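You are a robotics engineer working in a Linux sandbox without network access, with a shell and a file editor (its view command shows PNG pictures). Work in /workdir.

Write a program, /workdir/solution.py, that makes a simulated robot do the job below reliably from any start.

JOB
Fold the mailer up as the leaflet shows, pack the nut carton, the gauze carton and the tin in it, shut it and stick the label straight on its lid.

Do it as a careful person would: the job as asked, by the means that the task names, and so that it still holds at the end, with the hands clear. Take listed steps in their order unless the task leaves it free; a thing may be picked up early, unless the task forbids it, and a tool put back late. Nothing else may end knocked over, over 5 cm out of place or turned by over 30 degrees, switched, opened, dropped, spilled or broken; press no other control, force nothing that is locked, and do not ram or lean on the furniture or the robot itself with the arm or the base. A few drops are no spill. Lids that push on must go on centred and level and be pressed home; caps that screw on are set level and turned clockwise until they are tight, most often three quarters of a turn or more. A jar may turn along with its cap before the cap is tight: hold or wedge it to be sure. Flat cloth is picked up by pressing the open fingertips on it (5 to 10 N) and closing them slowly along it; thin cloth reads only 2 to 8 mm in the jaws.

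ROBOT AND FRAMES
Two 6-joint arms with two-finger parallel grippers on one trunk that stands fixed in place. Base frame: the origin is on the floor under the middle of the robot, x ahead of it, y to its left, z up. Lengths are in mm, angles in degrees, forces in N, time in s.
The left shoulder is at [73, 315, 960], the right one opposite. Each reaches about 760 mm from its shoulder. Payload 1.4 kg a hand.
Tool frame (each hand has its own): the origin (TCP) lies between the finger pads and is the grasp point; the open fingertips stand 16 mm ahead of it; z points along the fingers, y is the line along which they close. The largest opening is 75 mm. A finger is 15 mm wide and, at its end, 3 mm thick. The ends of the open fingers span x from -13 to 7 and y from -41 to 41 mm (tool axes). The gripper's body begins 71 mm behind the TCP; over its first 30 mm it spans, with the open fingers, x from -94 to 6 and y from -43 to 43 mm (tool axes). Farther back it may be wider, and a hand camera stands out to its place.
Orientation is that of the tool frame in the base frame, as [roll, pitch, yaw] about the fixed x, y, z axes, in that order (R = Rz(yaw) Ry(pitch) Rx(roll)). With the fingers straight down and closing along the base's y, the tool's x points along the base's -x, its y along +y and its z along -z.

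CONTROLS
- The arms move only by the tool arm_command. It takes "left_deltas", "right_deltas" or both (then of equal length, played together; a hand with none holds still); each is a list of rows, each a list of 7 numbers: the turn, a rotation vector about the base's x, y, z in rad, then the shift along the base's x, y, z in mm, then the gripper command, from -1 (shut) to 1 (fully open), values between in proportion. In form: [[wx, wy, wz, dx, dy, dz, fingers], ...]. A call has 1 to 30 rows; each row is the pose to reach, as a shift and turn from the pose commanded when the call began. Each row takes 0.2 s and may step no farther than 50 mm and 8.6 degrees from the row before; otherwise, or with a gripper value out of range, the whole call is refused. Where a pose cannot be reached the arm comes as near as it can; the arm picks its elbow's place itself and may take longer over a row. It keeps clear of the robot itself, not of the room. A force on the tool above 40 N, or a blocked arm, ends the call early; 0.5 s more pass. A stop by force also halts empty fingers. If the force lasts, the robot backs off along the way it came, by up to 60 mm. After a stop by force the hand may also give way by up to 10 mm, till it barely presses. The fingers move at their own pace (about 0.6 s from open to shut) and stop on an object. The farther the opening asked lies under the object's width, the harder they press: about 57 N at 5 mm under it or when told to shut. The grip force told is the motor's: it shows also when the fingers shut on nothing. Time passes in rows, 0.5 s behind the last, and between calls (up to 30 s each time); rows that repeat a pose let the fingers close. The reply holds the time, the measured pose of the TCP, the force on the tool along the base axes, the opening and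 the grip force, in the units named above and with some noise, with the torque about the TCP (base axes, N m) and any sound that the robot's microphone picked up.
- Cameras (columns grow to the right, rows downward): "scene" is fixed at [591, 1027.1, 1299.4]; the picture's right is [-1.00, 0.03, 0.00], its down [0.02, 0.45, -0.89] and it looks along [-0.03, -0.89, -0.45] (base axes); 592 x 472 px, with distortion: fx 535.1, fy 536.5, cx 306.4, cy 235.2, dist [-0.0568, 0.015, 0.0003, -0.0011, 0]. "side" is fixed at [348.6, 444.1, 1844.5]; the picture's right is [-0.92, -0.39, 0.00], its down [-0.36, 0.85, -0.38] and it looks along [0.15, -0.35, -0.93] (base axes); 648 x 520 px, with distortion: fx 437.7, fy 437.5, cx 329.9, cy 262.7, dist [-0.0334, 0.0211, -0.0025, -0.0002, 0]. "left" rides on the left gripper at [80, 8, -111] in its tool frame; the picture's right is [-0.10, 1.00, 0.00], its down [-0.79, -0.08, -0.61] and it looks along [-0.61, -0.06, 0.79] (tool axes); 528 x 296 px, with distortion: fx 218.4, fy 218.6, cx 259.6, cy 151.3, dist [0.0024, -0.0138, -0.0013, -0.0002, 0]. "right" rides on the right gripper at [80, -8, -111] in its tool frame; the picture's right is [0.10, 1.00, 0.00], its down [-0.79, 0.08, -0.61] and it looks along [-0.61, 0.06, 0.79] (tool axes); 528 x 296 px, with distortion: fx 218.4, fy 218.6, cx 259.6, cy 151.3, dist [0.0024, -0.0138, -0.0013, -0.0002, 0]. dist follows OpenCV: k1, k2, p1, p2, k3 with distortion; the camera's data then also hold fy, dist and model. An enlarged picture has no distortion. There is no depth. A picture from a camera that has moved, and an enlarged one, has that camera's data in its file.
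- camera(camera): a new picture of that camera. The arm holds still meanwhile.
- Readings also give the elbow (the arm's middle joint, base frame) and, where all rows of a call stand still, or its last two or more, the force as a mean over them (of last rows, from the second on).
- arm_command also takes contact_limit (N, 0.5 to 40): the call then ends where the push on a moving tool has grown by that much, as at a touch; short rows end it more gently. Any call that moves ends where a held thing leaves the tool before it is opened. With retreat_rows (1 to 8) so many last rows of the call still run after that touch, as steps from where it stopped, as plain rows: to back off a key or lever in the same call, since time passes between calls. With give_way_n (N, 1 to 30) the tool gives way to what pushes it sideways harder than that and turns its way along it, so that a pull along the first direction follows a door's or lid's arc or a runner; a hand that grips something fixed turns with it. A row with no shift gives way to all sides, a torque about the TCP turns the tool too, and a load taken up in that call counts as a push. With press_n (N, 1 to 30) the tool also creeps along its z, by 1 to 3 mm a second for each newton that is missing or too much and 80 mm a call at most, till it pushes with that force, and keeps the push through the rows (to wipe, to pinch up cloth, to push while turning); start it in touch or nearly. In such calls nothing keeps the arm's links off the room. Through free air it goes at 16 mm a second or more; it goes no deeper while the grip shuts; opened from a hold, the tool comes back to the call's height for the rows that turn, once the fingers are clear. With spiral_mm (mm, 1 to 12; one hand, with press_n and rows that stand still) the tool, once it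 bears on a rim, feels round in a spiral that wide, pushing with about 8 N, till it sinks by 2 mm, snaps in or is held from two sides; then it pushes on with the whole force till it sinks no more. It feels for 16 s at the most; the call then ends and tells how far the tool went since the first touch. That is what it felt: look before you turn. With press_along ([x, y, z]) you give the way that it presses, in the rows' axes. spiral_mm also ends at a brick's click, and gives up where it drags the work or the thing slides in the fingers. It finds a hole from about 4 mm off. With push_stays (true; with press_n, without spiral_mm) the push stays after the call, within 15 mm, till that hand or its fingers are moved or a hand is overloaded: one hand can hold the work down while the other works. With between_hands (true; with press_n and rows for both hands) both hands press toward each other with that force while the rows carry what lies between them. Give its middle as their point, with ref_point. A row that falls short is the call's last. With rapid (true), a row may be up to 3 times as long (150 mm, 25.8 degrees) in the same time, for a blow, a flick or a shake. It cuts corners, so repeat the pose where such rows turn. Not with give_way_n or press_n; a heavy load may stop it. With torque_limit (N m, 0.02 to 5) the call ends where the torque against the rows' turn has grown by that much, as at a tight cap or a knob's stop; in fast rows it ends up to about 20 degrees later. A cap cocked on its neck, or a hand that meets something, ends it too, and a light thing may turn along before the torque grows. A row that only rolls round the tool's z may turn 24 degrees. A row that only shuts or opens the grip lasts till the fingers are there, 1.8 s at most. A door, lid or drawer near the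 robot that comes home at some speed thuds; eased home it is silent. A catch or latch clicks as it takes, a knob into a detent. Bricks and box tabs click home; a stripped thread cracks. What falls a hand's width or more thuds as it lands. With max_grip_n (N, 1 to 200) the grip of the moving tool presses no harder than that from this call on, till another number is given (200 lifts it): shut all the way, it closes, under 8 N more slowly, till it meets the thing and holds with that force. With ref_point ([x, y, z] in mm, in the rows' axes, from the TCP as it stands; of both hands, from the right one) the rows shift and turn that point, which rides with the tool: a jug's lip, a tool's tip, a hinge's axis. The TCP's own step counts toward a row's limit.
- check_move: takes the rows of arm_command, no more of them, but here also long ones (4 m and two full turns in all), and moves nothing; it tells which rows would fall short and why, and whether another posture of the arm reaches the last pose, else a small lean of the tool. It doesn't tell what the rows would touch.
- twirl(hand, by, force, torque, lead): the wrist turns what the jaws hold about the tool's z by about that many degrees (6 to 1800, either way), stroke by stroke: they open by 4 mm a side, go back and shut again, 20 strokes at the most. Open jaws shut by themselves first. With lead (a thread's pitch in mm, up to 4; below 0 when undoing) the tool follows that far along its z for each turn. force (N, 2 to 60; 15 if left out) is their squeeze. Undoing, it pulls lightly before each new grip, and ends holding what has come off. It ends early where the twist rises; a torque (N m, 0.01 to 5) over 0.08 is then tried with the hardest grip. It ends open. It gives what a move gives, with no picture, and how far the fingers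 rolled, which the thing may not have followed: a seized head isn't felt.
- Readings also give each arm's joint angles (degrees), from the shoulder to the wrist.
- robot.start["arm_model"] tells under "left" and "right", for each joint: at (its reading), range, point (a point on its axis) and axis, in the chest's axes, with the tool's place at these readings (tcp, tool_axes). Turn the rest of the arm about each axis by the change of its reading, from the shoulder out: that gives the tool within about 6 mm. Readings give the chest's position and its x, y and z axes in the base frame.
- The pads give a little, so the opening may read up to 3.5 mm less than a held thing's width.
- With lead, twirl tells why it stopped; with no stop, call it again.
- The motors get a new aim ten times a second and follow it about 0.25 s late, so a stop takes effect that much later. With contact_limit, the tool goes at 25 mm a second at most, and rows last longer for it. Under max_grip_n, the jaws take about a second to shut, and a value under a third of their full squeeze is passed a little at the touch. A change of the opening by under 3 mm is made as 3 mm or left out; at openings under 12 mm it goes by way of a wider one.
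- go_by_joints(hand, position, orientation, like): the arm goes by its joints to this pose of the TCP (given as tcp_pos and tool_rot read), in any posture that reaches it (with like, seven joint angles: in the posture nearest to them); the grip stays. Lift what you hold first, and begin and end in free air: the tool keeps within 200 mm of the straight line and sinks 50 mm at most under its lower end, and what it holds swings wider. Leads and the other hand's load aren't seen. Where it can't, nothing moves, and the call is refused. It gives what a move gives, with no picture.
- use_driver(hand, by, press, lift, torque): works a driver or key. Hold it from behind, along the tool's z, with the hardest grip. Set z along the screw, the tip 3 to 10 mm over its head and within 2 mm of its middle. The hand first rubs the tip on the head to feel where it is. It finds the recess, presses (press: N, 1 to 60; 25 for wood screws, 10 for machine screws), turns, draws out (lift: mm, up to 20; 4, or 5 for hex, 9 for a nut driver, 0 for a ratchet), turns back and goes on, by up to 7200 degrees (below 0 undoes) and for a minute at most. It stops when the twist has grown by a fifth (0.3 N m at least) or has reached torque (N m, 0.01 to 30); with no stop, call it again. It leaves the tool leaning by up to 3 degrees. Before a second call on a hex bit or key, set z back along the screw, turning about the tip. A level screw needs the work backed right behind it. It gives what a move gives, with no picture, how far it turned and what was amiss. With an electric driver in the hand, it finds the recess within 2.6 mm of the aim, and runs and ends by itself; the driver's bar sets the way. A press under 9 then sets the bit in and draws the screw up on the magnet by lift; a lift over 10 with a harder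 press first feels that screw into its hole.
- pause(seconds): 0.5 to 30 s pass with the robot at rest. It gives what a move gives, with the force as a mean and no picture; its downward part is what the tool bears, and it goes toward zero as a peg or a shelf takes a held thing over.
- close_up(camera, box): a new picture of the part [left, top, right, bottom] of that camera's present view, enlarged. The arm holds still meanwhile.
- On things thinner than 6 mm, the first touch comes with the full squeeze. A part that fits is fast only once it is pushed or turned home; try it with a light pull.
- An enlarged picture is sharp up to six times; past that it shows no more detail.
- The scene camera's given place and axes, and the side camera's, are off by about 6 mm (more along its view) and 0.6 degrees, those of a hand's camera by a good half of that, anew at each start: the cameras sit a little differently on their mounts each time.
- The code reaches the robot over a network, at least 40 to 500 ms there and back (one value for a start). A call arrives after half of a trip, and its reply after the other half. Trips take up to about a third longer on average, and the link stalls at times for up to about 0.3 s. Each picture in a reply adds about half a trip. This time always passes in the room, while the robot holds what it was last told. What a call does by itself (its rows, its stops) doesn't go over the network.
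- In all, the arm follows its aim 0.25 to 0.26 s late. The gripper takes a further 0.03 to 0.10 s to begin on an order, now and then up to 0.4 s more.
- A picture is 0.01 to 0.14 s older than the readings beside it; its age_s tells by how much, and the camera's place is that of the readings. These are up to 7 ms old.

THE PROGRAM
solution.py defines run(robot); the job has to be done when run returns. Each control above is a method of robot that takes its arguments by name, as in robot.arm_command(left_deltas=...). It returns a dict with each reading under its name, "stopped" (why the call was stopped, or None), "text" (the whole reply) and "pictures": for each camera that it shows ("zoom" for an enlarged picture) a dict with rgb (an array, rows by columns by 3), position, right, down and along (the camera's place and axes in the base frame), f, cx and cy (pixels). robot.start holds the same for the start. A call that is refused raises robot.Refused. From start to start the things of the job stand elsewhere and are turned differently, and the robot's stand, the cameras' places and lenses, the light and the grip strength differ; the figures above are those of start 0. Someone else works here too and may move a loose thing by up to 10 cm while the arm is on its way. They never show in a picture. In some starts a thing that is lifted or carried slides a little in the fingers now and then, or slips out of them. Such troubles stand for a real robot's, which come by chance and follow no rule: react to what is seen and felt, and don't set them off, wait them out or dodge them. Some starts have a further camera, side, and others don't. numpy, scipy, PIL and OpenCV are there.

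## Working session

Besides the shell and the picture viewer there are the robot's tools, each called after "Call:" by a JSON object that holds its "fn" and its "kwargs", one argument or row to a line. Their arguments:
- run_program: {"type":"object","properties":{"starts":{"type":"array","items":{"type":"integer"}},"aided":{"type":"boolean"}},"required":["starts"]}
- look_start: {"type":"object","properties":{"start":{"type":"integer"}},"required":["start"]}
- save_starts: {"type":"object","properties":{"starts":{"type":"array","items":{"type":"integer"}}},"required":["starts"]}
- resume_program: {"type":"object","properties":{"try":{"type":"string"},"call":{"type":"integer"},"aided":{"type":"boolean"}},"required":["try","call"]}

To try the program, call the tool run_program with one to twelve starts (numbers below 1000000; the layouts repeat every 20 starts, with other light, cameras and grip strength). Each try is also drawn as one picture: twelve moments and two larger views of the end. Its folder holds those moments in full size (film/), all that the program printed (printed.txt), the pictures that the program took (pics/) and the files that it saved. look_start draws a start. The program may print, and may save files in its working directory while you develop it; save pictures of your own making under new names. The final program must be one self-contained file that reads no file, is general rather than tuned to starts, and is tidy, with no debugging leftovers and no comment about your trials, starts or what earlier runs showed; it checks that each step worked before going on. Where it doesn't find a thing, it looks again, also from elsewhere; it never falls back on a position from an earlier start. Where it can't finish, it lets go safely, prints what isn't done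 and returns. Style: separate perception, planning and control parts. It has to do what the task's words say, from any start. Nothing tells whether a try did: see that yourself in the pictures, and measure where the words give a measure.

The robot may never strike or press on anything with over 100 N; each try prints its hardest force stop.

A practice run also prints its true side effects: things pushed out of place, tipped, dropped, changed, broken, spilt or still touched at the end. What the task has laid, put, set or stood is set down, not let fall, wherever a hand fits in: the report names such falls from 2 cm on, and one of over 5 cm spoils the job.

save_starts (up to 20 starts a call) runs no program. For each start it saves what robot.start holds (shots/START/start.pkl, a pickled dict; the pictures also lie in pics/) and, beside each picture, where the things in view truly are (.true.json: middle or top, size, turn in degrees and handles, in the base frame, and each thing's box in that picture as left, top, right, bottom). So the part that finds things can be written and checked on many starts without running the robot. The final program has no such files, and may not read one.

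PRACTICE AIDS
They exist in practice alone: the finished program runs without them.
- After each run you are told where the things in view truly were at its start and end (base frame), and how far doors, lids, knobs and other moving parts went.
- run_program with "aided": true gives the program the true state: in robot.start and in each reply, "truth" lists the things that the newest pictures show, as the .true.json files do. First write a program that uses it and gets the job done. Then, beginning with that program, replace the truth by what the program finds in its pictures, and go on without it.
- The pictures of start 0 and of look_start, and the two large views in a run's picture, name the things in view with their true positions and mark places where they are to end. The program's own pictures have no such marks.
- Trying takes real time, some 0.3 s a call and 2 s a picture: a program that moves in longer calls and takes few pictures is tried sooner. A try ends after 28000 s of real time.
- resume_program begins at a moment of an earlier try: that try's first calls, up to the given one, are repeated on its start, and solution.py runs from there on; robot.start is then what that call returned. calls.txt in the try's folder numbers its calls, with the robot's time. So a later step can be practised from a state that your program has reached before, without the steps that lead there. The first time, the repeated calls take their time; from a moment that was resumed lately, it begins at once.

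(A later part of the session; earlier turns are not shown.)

```bash
cd /workdir && for n in front_earL front_earR back_earL back_earR; do echo $n; for f in runs/09[23]_*/log.txt; do grep -h "^$n" $f | head -3 | python3 -c "
import sys,re
o=[]
for l in sys.stdin:
    e=re.search(r' e\[(.*?)\]',l).group(1).split();F=re.search(r'F\[(.*?)\]',l).group(1).split()
    o.append('e%3.0f,%3.0f F%3.0f,%3.0f,%3.0f %-14s'%(float(e[0]),float(e[1]),*map(float,F),' '.join(re.findall(r'\b(?:[fb]e[LR]|F|B)=-?\d+',l))[:14]))
print('$f'[14:16],' | '.join(o))"; done | awk 'NR%2==0 || "'$n'"=="front_earL"'; done; sed -n '/^def say/,/^def /p;/def say/,/def snap/p' src/dev.py | head -40
```

```text
front_earL
60 e -3,  8 F -1, -6,  1 feL=9 F=89     | e 10, 20 F -7, -6,  4 feL=50         | e 10,  3 F -1,  3, -1 feL=140       
62 e -4,  6 F -1, -6,  2 feL=10         | e 11, 23 F -6, -7,  6 feL=30         | e 29, 11 F-10,  3,  6 feL=95 B=78   
64 e -7,  5 F  0, -5,  2 feL=9          | e  5, 20 F -5, -7,  5 feL=50         | e  8,  3 F -1,  0,  2 feL=146       
66 e -5,  8 F -2, -6,  3 feL=9          | e  4, 13 F -5, -8,  6 feL=72         | e 10, -0 F -0,  3, -1 feL=133       
67 e -4,  7 F  0, -6,  3 feL=8 F=89     | e  9, 20 F -6, -7,  5 feL=36         | e 29, 12 F -9,  2,  5 feL=99        
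69 e -5,  4 F -1, -5,  1 feL=8 F=89     | e  8, 19 F -6, -8,  5 feL=48         | e  8,  3 F  0,  4, -1 feL=139       
70 e -6,  6 F -1, -7,  2 feL=9          | e  6, 20 F -5, -6,  4 feL=60         | e 15,  4 F -2,  2, -0 feL=132       
72 e -7,  3 F -0, -4,  0 feL=8          | e  5, 19 F -5, -6,  4 feL=55 F=89    | e  7,  2 F -4, -2,  1 feL=142       
73 e -2, 11 F -1, -7,  2 feL=11 F=88    | e  7, 19 F -3, -2,  6 feL=80         | e  3, -2 F -1, -3, -1 feL=154       
74 e -7,  7 F  0, -6,  2 feL=8          | e 10, 26 F -6, -8,  7 feL=24 F=88    | e 28, 15 F-13, -5, 12 feL=91 B=77   
75 e -8,  4 F -0, -6,  1 feL=6          | e  3, 22 F -4, -7,  6 feL=17         | e 24, 19 F -8, -5,  9 feL=73        
79 e -4,  5 F  1, -5,  2 feL=10         | e  9, 21 F -5, -8,  5 feL=45 F=89    | e 22,  8 F -4,  3,  1 feL=133       
81 e -6,  5 F  0, -6,  2 feL=10 F=89    | e  9, 21 F -5, -8,  5 feL=20         | e 30, 13 F-12, -1, 16 feL=89        
83 e -5,  5 F -0, -5,  2 feL=9 F=88     | e  9, 22 F -6, -5,  6 feL=40         | e 17,  6 F -3,  2, -1 feL=133       
84 e -6,  5 F  0, -6,  1 feL=9          | e 10, 21 F -6, -8,  5 feL=34         | e 28, 14 F-11, -1, 10 feL=119       
85 e -5,  6 F  0, -6,  1 feL=8 F=88     | e 10, 22 F -6, -7,  6 feL=35         | e 26, 13 F -8,  0,  4 feL=99        
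88 e -6,  6 F  0, -6,  2 feL=8          | e  9, 22 F -6, -8,  6 feL=27 F=89    | e 24, 12 F -9,  1,  6 feL=97        
89 e -5,  7 F -2, -5,  3 feL=10 F=89    | e  7, 19 F -5, -7,  5 feL=60         | e  5,  2 F  0,  5, -1 feL=142       
91 e -6,  5 F -1, -7,  2 feL=9          | e  3, 16 F -5, -7,  5 feL=65         | e  5,  3 F -5, -3,  1 feL=145       
92 e -7,  4 F  1, -5,  1 feL=6 F=88     | e  6, 23 F -4, -7,  6 feL=22         | e 27, 14 F-11,  0, 14 feL=94        
95 e -5,  8 F  1, -5,  2 feL=9          | e 11, 23 F -6, -6,  7 feL=34         | e 10,  4 F -1,  4, -1 feL=145       
96 e -6,  4 F  0, -5,  2 feL=5 F=89     | e  8, 22 F -5, -8,  5 feL=32         | e 30, 15 F -9,  1,  6 feL=95        
97 e -5,  6 F -0, -6,  2 feL=9 F=88     | e 11, 22 F -6, -7,  5 feL=26         | e 30, 12 F -9,  3,  5 feL=95        
98 e -5,  6 F -1, -6,  2 feL=10 F=89    | e  7, 18 F -5, -6,  4 feL=50         | e 15,  6 F -3,  3, -0 feL=141       
front_earR
62 e  5,  6 F  3, -5,  1 feR=7 beR=90   | e -9, 16 F  0, -1,  2 feR=41         | e-26,  5 F 11, -1,  6 feR=103       
66 e  7,  6 F  1, -6,  2 feR=8 beR=90   | e -5, 13 F  5, -6,  6 feR=57         | e-20,  4 F  5,  2,  2 feR=106       
69 e  6,  5 F -0, -5,  2 feR=8 beR=93   | e -8, 18 F  7, -8, 10 feR=49         | e-28, 10 F 10, -1, 11 feR=81        
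72 e  2,  2 F -1, -4,  3 feR=17 beR=87  | e -2,  5 F  2, -4,  2 feR=67         | e -2,  2 F  1,  3, -1 feR=136       
74 e  6,  6 F -1, -4,  2 feR=11 beR=92  | e -8, 20 F  1, -1,  3 feR=44         | e-17,  1 F  5, -2,  3 feR=133       
79 e  4,  5 F  2, -5, -1 feR=10 beR=90  | e -4, 13 F  7, -7,  3 feR=71         | e-20,  5 F  7, -3,  3 feR=125       
83 e  5,  6 F  1, -5,  2 feR=8 beR=94   | e -4, 11 F  5, -4,  6 feR=69         | e-23,  6 F 15, -4, 13 feR=89 F=90   
85 e  5,  6 F  0, -7,  2 feR=10 beR=94  | e -4, 13 F  5, -6,  5 feR=73         | e-12,  3 F  1,  3, -1 feR=131       
89 e  5,  5 F -1, -5,  0 feR=9 beR=88   | e -9, 18 F  5, -6,  4 feR=46         | e-27, 10 F 11,  1,  8 feR=83        
92 e  1, -1 F  0, -5,  2 feR=16 beR=86  | e -6, 12 F  3, -4,  1 feR=38         | e-20, 15 F  7,  3,  0 feR=51        
96 e  6,  4 F  3, -6,  2 feR=8 beR=82   | e -9, 14 F  6, -7,  6 feR=32         | e-26,  9 F 14, -4, 11 feR=81        
98 e  4,  6 F  2, -6,  1 feR=10 beR=89  | e -9, 15 F  0, -1,  1 feR=47         | e-23, 10 F  4,  1,  3 feR=106       
back_earL
62 e  0, -1 F -1,  5, -2 beL=19 B=90    | e  2,  0 F -2,  3, -2 beL=76         | e  0,  1 F -1,  2, -2 beL=135       
66 e  2, -0 F -2,  4, -2 beL=20 feL=-6  | e  0,  2 F -0,  3, -2 beL=78         | e -0,  2 F -0,  2, -2 beL=134       
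69 e  0, -2 F -2,  5, -2 beL=20 B=89    | e  5, -5 F -2,  4, -2 beL=67         | e -5, -6 F -0, -0, -2 beL=28        
72 e  2, -0 F  1,  2,  2 beL=23 B=89    | e  1,  3 F -1,  3, -3 beL=74         | e  3,  3 F -1,  0,  2 beL=125       
74 e -0,  1 F -2,  4, -2 beL=25 feL=-12 | e  1, -2 F -2,  4, -2 beL=76         | e -1,  1 F -2,  1, -3 beL=138       
79 e  0, -1 F -2,  4, -1 beL=20 B=89    | e  8, -9 F -1, -2,  1 beL=49         | e  0,  3 F -1,  2, -3 beL=136       
83 e -0,  3 F -1,  4, -1 beL=24 B=88    | e  5, -1 F -1,  4, -2 beL=68         | e  3, -1 F -2, -3,  2 beL=138       
85 e  0, -1 F -1,  5, -2 beL=21 feL=-10 | e -1,  4 F -1,  4, -2 beL=82         | e -1,  2 F -1,  2, -3 beL=134       
89 e  1, -1 F -2,  4, -2 beL=21 feL=-8  | e  5, -7 F -2,  4, -2 beL=65         | e -0,  3 F -0,  2, -2 beL=134       
92 e  1, -0 F -1,  5, -2 beL=20 B=89    | e -0,  5 F -2,  3, -2 beL=79         | e -4, -3 F -1, -1, -3 beL=143       
96 e  2, -5 F -1, -3,  0 beL=14 feL=-13 | e  0,  2 F -2,  3, -3 beL=78         | e -2, -4 F -1, -2, -2 beL=140       
98 e  1, -2 F -2,  4, -2 beL=20 feL=-9  | e  2, -1 F -2,  3, -3 beL=74         | e  1,  2 F -2,  3, -3 beL=134       
back_earR
62 e -3, -2 F  1,  1,  2 beR=16         | e -2,  3 F -1,  3, -4 beR=77         | e  1, -1 F  3, -2,  2 beR=141       
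66 e -2, -1 F  1,  4, -2 beR=20         | e -1,  4 F  1,  3, -3 beR=79         | e -3,  3 F  1, -0,  2 beR=129       
69 e -2, -1 F  1,  4, -2 beR=20 F=89    | e -2,  3 F  2,  3, -2 beR=78         | e -4,  4 F  2, -0,  2 beR=130       
72 e -1, -3 F -0,  1,  2 beR=16         | e  0,  3 F  1,  3, -2 beR=82         | e -1, -2 F  2, -3,  2 beR=140       
74 e -3, -3 F  1,  6, -2 beR=19         | e -0,  4 F  1,  3, -3 beR=82         | e -2,  2 F  2,  0,  2 beR=132       
79 e -4, -0 F -1,  3, -2 beR=15         | e -4, -5 F  4, -2,  2 beR=65         | e  0,  1 F  5, -2,  2 beR=138       
83 e -2, -3 F -0,  5, -3 beR=21         | e -2,  1 F  2,  2,  2 beR=76         | e  0, -2 F  3, -3,  2 beR=139       
85 e -3, -1 F  0,  5, -1 beR=19         | e -3,  1 F  1,  2, -3 beR=73         | e  1, -0 F  4, -2,  1 beR=141 B=90  
89 e -2, -3 F  2,  5, -1 beR=20         | e -1,  6 F  2,  1,  2 beR=80         | e -2,  2 F  1,  2, -4 beR=130 B=90  
92 e -1, -3 F  2,  4, -2 beR=21         | e  0,  4 F  1,  3, -3 beR=83         | e -2,  2 F  1,  2, -2 beR=130       
96 e -2, -2 F  1,  4, -2 beR=21         | e -2,  0 F  1,  3, -3 beR=75         | e -1,  1 F  2, -2,  2 beR=130       
98 e -3, -1 F  0,  5, -2 beR=20         | e -2,  1 F  0,  3, -3 beR=74         | e -0,  0 F  4, -2,  2 beR=137       
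    def say(s,tag,hands=HANDS):
        Mi=inverse(s.world.ground);t=f"{tag:8s}"
        for h in hands:
            part=foremost(s.goal[h][:3,:3],-UP,s.gap[h]);p=apply(Mi@s.tool(h),part);c=apply(Mi@s.goal[h],part)
            t+=f" {h[0]}{p} e{c-p} F{(Mi[:3,:3]@s.force(h)).round()}"
        m=s.truth.get('mailer')
        if m: t+=f" M{apply(Mi,m['centre']).round()} {wrap(m['yaw']-s.world.x[5]):.0f} {m['tilt']} "+' '.join(f'{abbr(n)}={a:.0f}' for n,a in s.fresh.items() if abs(a-s.told.get(n,0))>1.5);s.told.update({n:a for n,a in s.fresh.items() if abs(a-s.told.get(n,0))>1.5})
        print(' '.join(t.split()).replace('[ ','['))
    def keep(s,v,overlay=False,tag=''):
        im=v.rgb.copy()
        if overlay:
            _,px,_,_,seen=s.world.edges_in(v,s.world.panels())
            for p in px[seen]: cv2.circle(im,(int(round(p[0])),int(round(p[1]))),1,(255,0,0),-1)
        k=min(400/im.shape[1],300/im.shape[0]);im=cv2.resize(im,None,fx=k,fy=k,interpolation=cv2.INTER_AREA)
        o=np.zeros((300,400,3),np.uint8);o[:im.shape[0],:im.shape[1]]=im[:300,:400];cv2.putText(o,f'{len(s.shots)} {tag}',(3,14),0,.5,(255,255,0));s.shots.append(o)
        ims=s.shots[(len(s.shots)-1)//16*16:];ims=ims+[o*0]*(-len(ims)%4)
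        cv2.imwrite(f'mont{(len(s.shots)-1)//16}.jpg',np.vstack([np.hstack(ims[i:i+4]) for i in range(0,len(ims),4)])[...,::-1])
    def snap(s,cam='scene',at=(0,0,60),w=200,tag=''):
```

```bash
cd /workdir && cat src/model.py | sed -n 1,166p | cut -c1-170; cat tools/st.py - > b.py <<'E'
w,p,vs,d=state('093_start81','look9','build_left_side')
w.x[w.at['front'] if 'front' in w.at else 0]
E
grep -n 'def ' src/world.py
```

```text
CARD = 3.0


def _mirrored(half):
    return half + [(-x, y) for x, y in half[::-1]]


def _panels():
    """name: (parent, point on the crease, direction in which the panel leaves it, outline, indices of creased edges)."""
    ear = [(85, 56.8), (129.7, 56.8), (133.6, 60.7), (133.6, 106.2), (108.9, 120.3), (85, 122)]
    panels = {
        'base': (None, (0, 0), (1, 0), _mirrored([(88.3, -54.1), (88.3, 54.1)]), (0, 1, 2, 3)),
        'front': ('base', (0, -54.1), (0, -1), _mirrored([(1e-3, -113), (5.4, -114.5), (9.4, -118.5), (10.9, -123.9),
                                                          (85, -123.9), (85, -54.1)]), (4, 5, 6)),
        'back': ('base', (0, 54.1), (0, 1), _mirrored([(85, 54.1), (85, 125.2)]), (0, 1, 2, 3)),
        'lid': ('back', (0, 125.2), (0, 1), _mirrored([(77, 125.2), (77, 229)]), (0, 1, 2, 3)),
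        'tuck': ('lid', (0, 229), (0, 1), _mirrored([(71.9, 229), (71.9, 270.6), (70.3, 278.6), (65.5, 286),
                                                     (58.4, 290.7), (50.2, 292.4)]), (11,)),
    }
    for tag, k in (('L', -1), ('R', 1)):
        sided = {
            'front_ear': ('front', 85, [(x, -y) for x, y in ear], (5,)),
            'back_ear': ('back', 85, ear, (5,)),
            'outer': ('base', 88.3, [(88.3, -55), (159.2, -55), (159.2, 55), (88.3, 55)], (1, 3)),
            'top': ('outer' + tag, 159.2, [(159.2, -51), (166.1, -51), (166.1, 51), (159.2, 51)], (1, 3)),
            'inner': ('top' + tag, 166.1, [(166.1, -51), (233, -47.9), (233, -38.5), (235.8, -37), (235.8, -19),
                                           (233, -17.5), (233, 17.5), (235.8, 19), (235.8, 37), (233, 38.5),
                                           (233, 47.9), (166.1, 51)], (11,)),
            'wing': ('lid', 77, [(77, 126.8), (86.5, 128), (96.8, 131.7), (107.2, 137.7), (117.3, 146.3),
                                 (127.5, 157.2), (137.7, 170.3), (137.7, 199.7), (77, 221.3)], (8,)),
        }
        for name, (parent, x0, outline, creased) in sided.items():
            panels[name + tag] = (parent, (k * x0, 0), (k, 0), [(k * x, y) for x, y in outline], creased)
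    return panels


PANELS = _panels()
CREASES = [name for name in PANELS if name != 'base']


def resting_edge(folds, tag):
    """How far out on this side the mailer touches the table."""
    return 90.0 if folds.get('outer' + tag, 0.0) > 10 else 236.0


def panel_frames(base, folds):
    """For each panel, the frame that takes its points in the flat blank to where they are. Beside the creases'
    angles, folds may hold the tilt by which the whole mailer has rocked back on its back crease, its roll to one
    side (to the right if positive), and another place (x, y, yaw) for it."""
    if 'place' in folds:
        base = flat_frame(*folds['place'])
    roll = folds.get('roll', 0.0)
    if roll:
        base = base @ about(vec(np.sign(roll) * resting_edge(folds, 'LR'[int(roll > 0)]), 0, 0), (0, 1, 0), roll)
    frames = {'base': base @ about(vec(*PANELS['back'][1], CARD / 2), (-1, 0, 0), folds.get('tilt', 0.0))}
    for name in CREASES:
        parent, point, out = PANELS[name][:3]
        frames[name] = frames[parent] @ about(vec(*point, CARD / 2), (out[1], -out[0], 0), folds.get(name, 0.0))
    return frames


def crease_line(frames, crease):
    """A point on a crease, and the axis about which its panel folds up."""
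    F, (_, point, out) = frames[crease], PANELS[crease][:3]
    return apply(F, (*point, CARD / 2)), F[:3, :3] @ (out[1], -out[0], 0)


BOARD, ITEM_HEIGHT = 10.0, 17.0
LABEL_LEVEL = TABLE + 75
ITEMS = {'gauze carton': (52, 44), 'tin': (48, 48), 'nut carton': (42, 72)}


def block(x0, x1, y0, y1, z0, z1):
    return np.array([(x, y, z) for x in (x0, x1) for y in (y0, y1) for z in (z0, z1)], float)


FEEDER, LADEN_BOARD = block(-60, 60, -20, 100, -75, 0), block(-60, 60, -120, 120, 0, BOARD + ITEM_HEIGHT)


def hand_solids(hand, gap):
    """Convex pieces of a gripper (corner points, tool frame): fingers first, then body and camera."""
    sections = [(16, -3.5, 2), (-9, -21, 5.5), (-35, -45, 16), (-49, -62, 22), (-62, -93, 22)]
    solids = []
    for k in (-1, 1):
        rings = [[(x, k * (gap / 2 + y), z) for x in (back, 6.5) for y in (0, thick)] for z, back, thick in sections]
        solids += [np.array(a + b, float) for a, b in zip(rings, rings[1:])]
    wide = max(43, gap / 2 + 22)
    y = 8 * SIDE[hand]
    return solids + [block(-94, 6.5, -wide, wide, -71, -60), block(-88, 4, -43, 43, -90, -71),
                     block(-94, -12, -32, 32, -200, -90), block(-12, 80, y - 6, y + 6, -128, -116),
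                     block(74, 106, y - 13, y + 13, -138, -105)]


ARM_SOLIDS = [(1, block(-35, 35, -38, 38, -35, 300)), (2, block(-35, 280, -38, 38, 20, 95)),
              (2, block(-50, 70, -55, 55, -45, 115)), (3, block(-30, 105, -35, 35, -30, 100))]
FOOT_SOLIDS = [block(-50, 60, -55, 55, -70, 40), block(-150, 65, -300, 100, -130, -65)]
MOUNTS = {}


class View:
    """A picture with its camera; pose takes camera axes (right, down, along) to the base frame."""

    def __init__(self, picture, camera=None, postures=None):
        self.rgb, self.camera, self.postures = picture['rgb'], camera, postures
        u, _, vt = np.linalg.svd(np.column_stack([picture['right'], picture['down'], picture['along']]))
        self.pose = self.given = frame(u @ vt, picture['position'])
        if camera in BASE:
            self.mount = MOUNTS[camera]
        self.f = vec(picture['f'], picture.get('fy', picture['f']))
        self.centre = vec(picture['cx'], picture['cy'])
        self.dist = np.array(picture.get('dist', np.zeros(5)), float)
        self.size = vec(self.rgb.shape[1], self.rgb.shape[0])
        self.mask = np.zeros(self.rgb.shape[:2], np.uint8)

    def develop(self, mat, card_tint):
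        """Work out the colours relative to the mat's, their slopes, and how much each pixel is tinted like card."""
        self.colour = (cv2.GaussianBlur(self.rgb.astype(np.float32), (0, 0), 0.7) / mat).astype(np.float32)
        red = self.colour[..., 0] + 0.3
        level = cv2.GaussianBlur(cv2.dilate(red, np.ones((9, 9))), (0, 0), 2)
        tint = cv2.GaussianBlur(tint_of(self.colour), (0, 0), 0.7) / np.float32(card_tint)
        self.slope_x, self.slope_y = (np.dstack([cv2.Sobel(red, -1, *d, scale=1 / 8) / level,
                                                 cv2.Sobel(tint, -1, *d, scale=0.3 / 8)]) for d in ((1, 0), (0, 1)))
        self.card = np.clip((tint - 0.4) / 0.3, 0, 1)

    def project(self, points, pose=None):
        c = apply(inverse(self.pose if pose is None else pose), points)
        n = np.clip(c[..., :2] / np.maximum(c[..., 2:], 5.0), -20, 20)
        x, y = n[..., 0], n[..., 1]
        r2 = np.minimum(x * x + y * y, 2.2)
        k1, k2, p1, p2 = self.dist[:4]
        xs, ys = np.clip(x, -1.5, 1.5), np.clip(y, -1.5, 1.5)
        bent = np.stack([2 * p1 * xs * ys + p2 * (r2 + 2 * xs * xs), p1 * (r2 + 2 * ys * ys) + 2 * p2 * xs * ys], -1)
        return (n * (1 + k1 * r2 + k2 * r2 * r2)[..., None] + bent) * self.f + self.centre

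    def rays(self, pixels):
        K = np.array([[self.f[0], 0, self.centre[0]], [0, self.f[1], self.centre[1]], [0, 0, 1]])
        n = cv2.undistortPoints(np.asarray(pixels, float).reshape(-1, 1, 2), K, self.dist)[:, 0]
        return np.column_stack([n, np.ones(len(n))]) @ self.pose[:3, :3].T

    def on_level(self, pixels, z):
        d = self.rays(pixels)
        return self.pose[:3, 3] + d * ((z - self.pose[2, 3]) / np.minimum(d[:, 2], -1e-3))[:, None]

    def inside(self, pixels, border=2):
        return ((pixels >= border) & (pixels <= self.size - 1 - border)).all(-1)

    def sees(self, points):
        """The pixels of these points, and whether they are in the picture and not behind the robot."""
        pixels = self.project(points)
        ahead = (points - self.pose[:3, 3]) @ self.pose[:3, 2] > 25
        return pixels, ahead & self.inside(pixels) & (sample(self.mask, pixels) == 0)


def tint_of(colour):
    return np.log((colour[..., 0] + 0.3) / (colour[..., 2] + 0.3))


def sample(image, pixels):
    p = np.asarray(pixels, np.float32)
    if not p.size:
        return np.zeros(p.shape[:-1] + image.shape[2:])
    flat = p.reshape(-1, p.shape[-2] if p.ndim > 2 else 1, 2)
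    out = cv2.remap(image, flat[..., 0], flat[..., 1], cv2.INTER_LINEAR, borderMode=cv2.BORDER_REPLICATE)
    return out.reshape(p.shape[:-1] + image.shape[2:])
12:def small_move(p):
17:def joint_axes(hand, frames):
23:def joint_levers(hand, frames, point):
28:def strain(hand, q, push):
34:def weight_torques(hand, q):
44:    def __init__(self, hand, q, heading, gap):
48:    def true_frames(self, p):
65:def _neighbour(name, spot):
71:def _edge_samples():
95:def _outline_maps():
108:def off_outline(name, flat):
113:def carried_by(crease):
129:    def __init__(self):
141:    def base(self):
146:    def place(self):
151:    def ground(self):
156:    def folds(self):
159:    def panels(self, **folds):
162:    def tool(self, posture):
165:    def _forget(self, index, value, spread):
171:    def expect(self, crease, angle=None, spread=10.0):
174:    def lock(self, crease, angle, spread):
179:    def doubt(self, crease):
183:    def may_have_slid(self, mm, degrees, to=None):
188:    def camera_pose(self, view, p=None):
194:    def adopt(self, view):
202:    def _camera_slopes(self, view):
209:    def robot_mask(self, view):
229:    def edges_in(self, view, frames, which=slice(None)):
261:    def _slopes(self, view, frames, points, normals, panel):
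275:    def observe(self, views, rounds=7, afresh=False):
323:    def _update(self, H, surprise, noise):
332:    def observe_spots(self, view, spots, pixels, noise):
340:    def observe_fingertips(self, view):
347:            def pixel(p, point=corner):
359:def find_fingertip(view, guess, ahead):
378:def edge_strength(view, pixels, normals, cut, offsets):
390:def find_edges(view, pixels, normals, cut, window):
```

```bash
cd /workdir && cat > /tmp/ear.py <<'E'
def contact(w,pose,name,hand):
    """smallest ear angle not penetrated by the hand, and the contact (lever, height)"""
    pts=apply(pose,np.vstack([filled(s,1.5) for s in hand_solids(hand,0)[:3]+hand_solids(hand,0)[4:7]]))
    F0=w.panels(**{name:0})[name];k=ACROSS[name[-1]]
    L=apply(inverse(F0),pts);u=k*L[:,0]-85;v=L[:,2]-1.5;r=np.hypot(u,v);a=np.degrees(np.arctan2(v,u))+np.degrees(1.5/np.maximum(r,2))
    a=np.where(a<-90,a+360,a)
    on=off_outline(name,np.column_stack([k*(85+r),L[:,1]]))<=0
    if not on.any(): return None
    i=np.argmax(np.where(on,a,-999));return round(a[i]),round(r[i]),round(abs(L[i,1])-54),round(r[on].min())
def show(w,work,name,hand):
    Mi=inverse(w.ground)
    for g in work:
        P=Mi@g.pose;a=g.folds[name]
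        F=w.panels(**{name:a})[name]
        print(round(a),'tip',apply(P,TIP).round(),'z',P[:3,2].round(2),'x',P[:3,0].round(2),contact(w,g.pose,name,hand),[contact(w,frame(p=-s*F[:3,2])@g.pose,name,hand) for s in (8,16)])
np.set_printoptions(precision=2)
E
cat tools/st.py /tmp/ear.py - > b.py <<'E'
for tag,name in ('look9','front_earL'),('look6','back_earL'):
    w,p,vs,d=state('093_start81',tag,'build_left_side')
    po=[v for v in vs if v.postures][-1].postures
    other=p.arm_cloud('right',w.tool(po['right']),0)
    c,work=p.choose('left',*turning(w,name,151),other);print(c,{k:round(v) for k,v in w.folds.items() if abs(v)>2})
    show(w,work,name,'left')
E
python3 b.py
```

```text
0.12107712479094623 {'front': 89, 'back': 79, 'front_earL': -9, 'back_earL': 96, 'front_earR': -10}
-9 tip [-128.  -89.   90.] z [ 0.37 -0.   -0.93] x [-0.93  0.   -0.37] None [None, None]
-9 tip [-109.  -81.   39.] z [ 0.37 -0.   -0.93] x [-0.93  0.   -0.37] (-29, 42, 55, 26) [(-39, 46, 54, 33), (-49, 49, 48, 40)]
-9 tip [-111.  -67.   39.] z [ 0.37 -0.   -0.93] x [-0.93  0.   -0.37] (-9, 39, 57, 17) [(-20, 40, 57, 21), (-31, 43, 55, 27)]
6 tip [-119.  -60.   36.] z [ 0.37 -0.   -0.93] x [-0.93  0.   -0.37] (6, 23, 66, 23) [(-8, 48, 53, 25), (-18, 49, 52, 30)]
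20 tip [-121.  -53.   36.] z [ 0.37 -0.   -0.93] x [-0.93  0.   -0.37] (20, 26, 65, 24) [(2, 28, 64, 28), (-9, 48, 47, 32)]
35 tip [-119.  -46.   36.] z [ 0.37 -0.   -0.93] x [-0.93  0.   -0.37] (35, 27, 64, 23) [(18, 29, 62, 28), (4, 33, 61, 33)]
49 tip [-116.  -38.   36.] z [ 0.37 -0.   -0.93] x [-0.93  0.   -0.37] (49, 29, 62, 22) [(34, 31, 62, 26), (19, 35, 59, 33)]
64 tip [-111.  -32.   36.] z [ 0.37 -0.   -0.93] x [-0.93  0.   -0.37] (64, 31, 62, 22) [(49, 33, 61, 26), (35, 36, 59, 32)]
78 tip [-103.  -26.   36.] z [ 0.37 -0.   -0.93] x [-0.93  0.   -0.37] (78, 34, 59, 24) [(65, 35, 59, 27), (52, 39, 56, 32)]
93 tip [-96. -21.  36.] z [ 0.37 -0.   -0.93] x [-0.93  0.   -0.37] (93, 29, 63, 28) [(78, 39, 57, 30), (67, 42, 56, 35)]
107 tip [-83. -19.  35.] z [ 0.51 -0.   -0.86] x [-0.86  0.   -0.51] (107, 32, 62, 29) [(93, 33, 60, 33), (82, 45, 54, 37)]
122 tip [-74. -21.  35.] z [ 0.51 -0.   -0.86] x [-0.86  0.   -0.51] (122, 34, 60, 26) [(109, 36, 56, 32), (97, 39, 57, 38)]
136 tip [-66. -25.  35.] z [ 0.51 -0.   -0.86] x [-0.86  0.   -0.51] (136, 36, 56, 19) [(124, 37, 56, 27), (113, 40, 56, 35)]
151 tip [-59. -31.  35.] z [ 0.51 -0.   -0.86] x [-0.86  0.   -0.51] (151, 37, 56, 11) [(139, 38, 56, 19), (128, 41, 56, 27)]
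130 tip [-69. -22.  35.] z [ 0.51 -0.   -0.86] x [-0.86  0.   -0.51] (130, 35, 56, 23) [(117, 37, 56, 30), (106, 40, 56, 37)]
110 tip [-82. -19.  35.] z [ 0.51 -0.   -0.86] x [-0.86  0.   -0.51] (110, 32, 62, 28) [(96, 34, 60, 33), (84, 45, 54, 37)]
90 tip [-93. -22.  35.] z [ 0.51 -0.   -0.86] x [-0.86  0.   -0.51] (90, 28, 64, 28) [(77, 39, 56, 30), (66, 41, 56, 34)]
90 tip [-107.  -22.   35.] z [ 0.51 -0.   -0.86] x [-0.86  0.   -0.51] (69, 41, 56, 32) [(59, 44, 54, 37), (50, 48, 53, 43)]
90 tip [-143.  -22.   83.] z [ 0.51 -0.   -0.86] x [-0.86  0.   -0.51] None [None, None]
0.5947047813689404 {'front': 87, 'back': 88, 'lid': 4, 'front_earL': -9, 'front_earR': -11}
-2 tip [-146.   86.   84.] z [ 0.51  0.04 -0.86] x [ 0.79 -0.41  0.45] None [None, None]
-2 tip [-118.   80.   36.] z [ 0.51  0.04 -0.86] x [ 0.79 -0.41  0.45] (-20, 46, 54, 37) [(-30, 48, 53, 42), (-43, 49, 45, 47)]
-2 tip [-119.   66.   36.] z [ 0.51  0.04 -0.86] x [ 0.79 -0.41  0.45] (-2, 44, 55, 31) [(-13, 45, 54, 34), (-23, 46, 54, 38)]
12 tip [-119.   56.   36.] z [ 0.51  0.04 -0.86] x [ 0.79 -0.41  0.45] (12, 43, 54, 29) [(2, 44, 54, 32), (-8, 46, 54, 36)]
26 tip [-117.   46.   36.] z [ 0.51  0.04 -0.86] x [ 0.84 -0.21  0.49] (26, 31, 36, 29) [(14, 44, 54, 31), (4, 48, 53, 35)]
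40 tip [-113.   40.   36.] z [ 0.64  0.04 -0.77] x [ 0.75 -0.22  0.62] (40, 31, 36, 28) [(26, 32, 36, 31), (14, 47, 48, 35)]
54 tip [-108.   34.   36.] z [ 0.64  0.04 -0.77] x [ 0.75 -0.22  0.62] (54, 31, 36, 28) [(40, 33, 36, 30), (27, 36, 36, 34)]
68 tip [-102.   29.   36.] z [ 0.63  0.19 -0.75] x [ 0.77 -0.06  0.63] (68, 31, 36, 28) [(53, 33, 36, 30), (41, 36, 36, 34)]
82 tip [-95.  26.  36.] z [ 0.62  0.33 -0.71] x [ 0.79 -0.3   0.54] (82, 34, 35, 30) [(68, 35, 35, 32), (56, 38, 35, 35)]
95 tip [-87.  23.  36.] z [ 0.62  0.33 -0.71] x [ 0.79 -0.3   0.54] (95, 32, 37, 29) [(82, 37, 35, 33), (71, 40, 35, 36)]
109 tip [-79.  23.  36.] z [ 0.62  0.33 -0.71] x [ 0.79 -0.3   0.54] (109, 34, 37, 29) [(96, 35, 37, 32), (85, 42, 35, 37)]
123 tip [-71.  25.  36.] z [ 0.62  0.33 -0.71] x [ 0.79 -0.3   0.54] (123, 35, 36, 27) [(111, 37, 36, 32), (99, 40, 36, 36)]
137 tip [-64.  29.  36.] z [ 0.46  0.48 -0.74] x [ 0.89 -0.26  0.39] (137, 36, 36, 26) [(125, 37, 36, 31), (113, 40, 36, 35)]
151 tip [-57.  36.  36.] z [ 0.59  0.47 -0.65] x [ 0.8  -0.33  0.5 ] (151, 38, 37, 19) [(139, 39, 37, 25), (128, 42, 37, 32)]
130 tip [-67.  28.  36.] z [ 0.59  0.47 -0.65] x [ 0.79 -0.49  0.37] (130, 36, 36, 24) [(118, 38, 36, 29), (106, 40, 36, 34)]
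110 tip [-79.  23.  36.] z [ 0.62  0.33 -0.71] x [ 0.79 -0.3   0.54] (110, 34, 37, 29) [(97, 35, 37, 32), (85, 42, 35, 37)]
90 tip [-90.  24.  36.] z [ 0.62  0.33 -0.71] x [ 0.79 -0.3   0.54] (90, 31, 37, 29) [(77, 36, 35, 33), (65, 39, 35, 36)]
90 tip [-104.   24.   36.] z [ 0.62  0.33 -0.71] x [ 0.79 -0.3   0.54] (68, 38, 35, 35) [(58, 42, 35, 39), (49, 47, 35, 44)]
90 tip [-146.    6.   75.] z [ 0.62  0.33 -0.71] x [ 0.79 -0.3   0.54] None [None, None]
```

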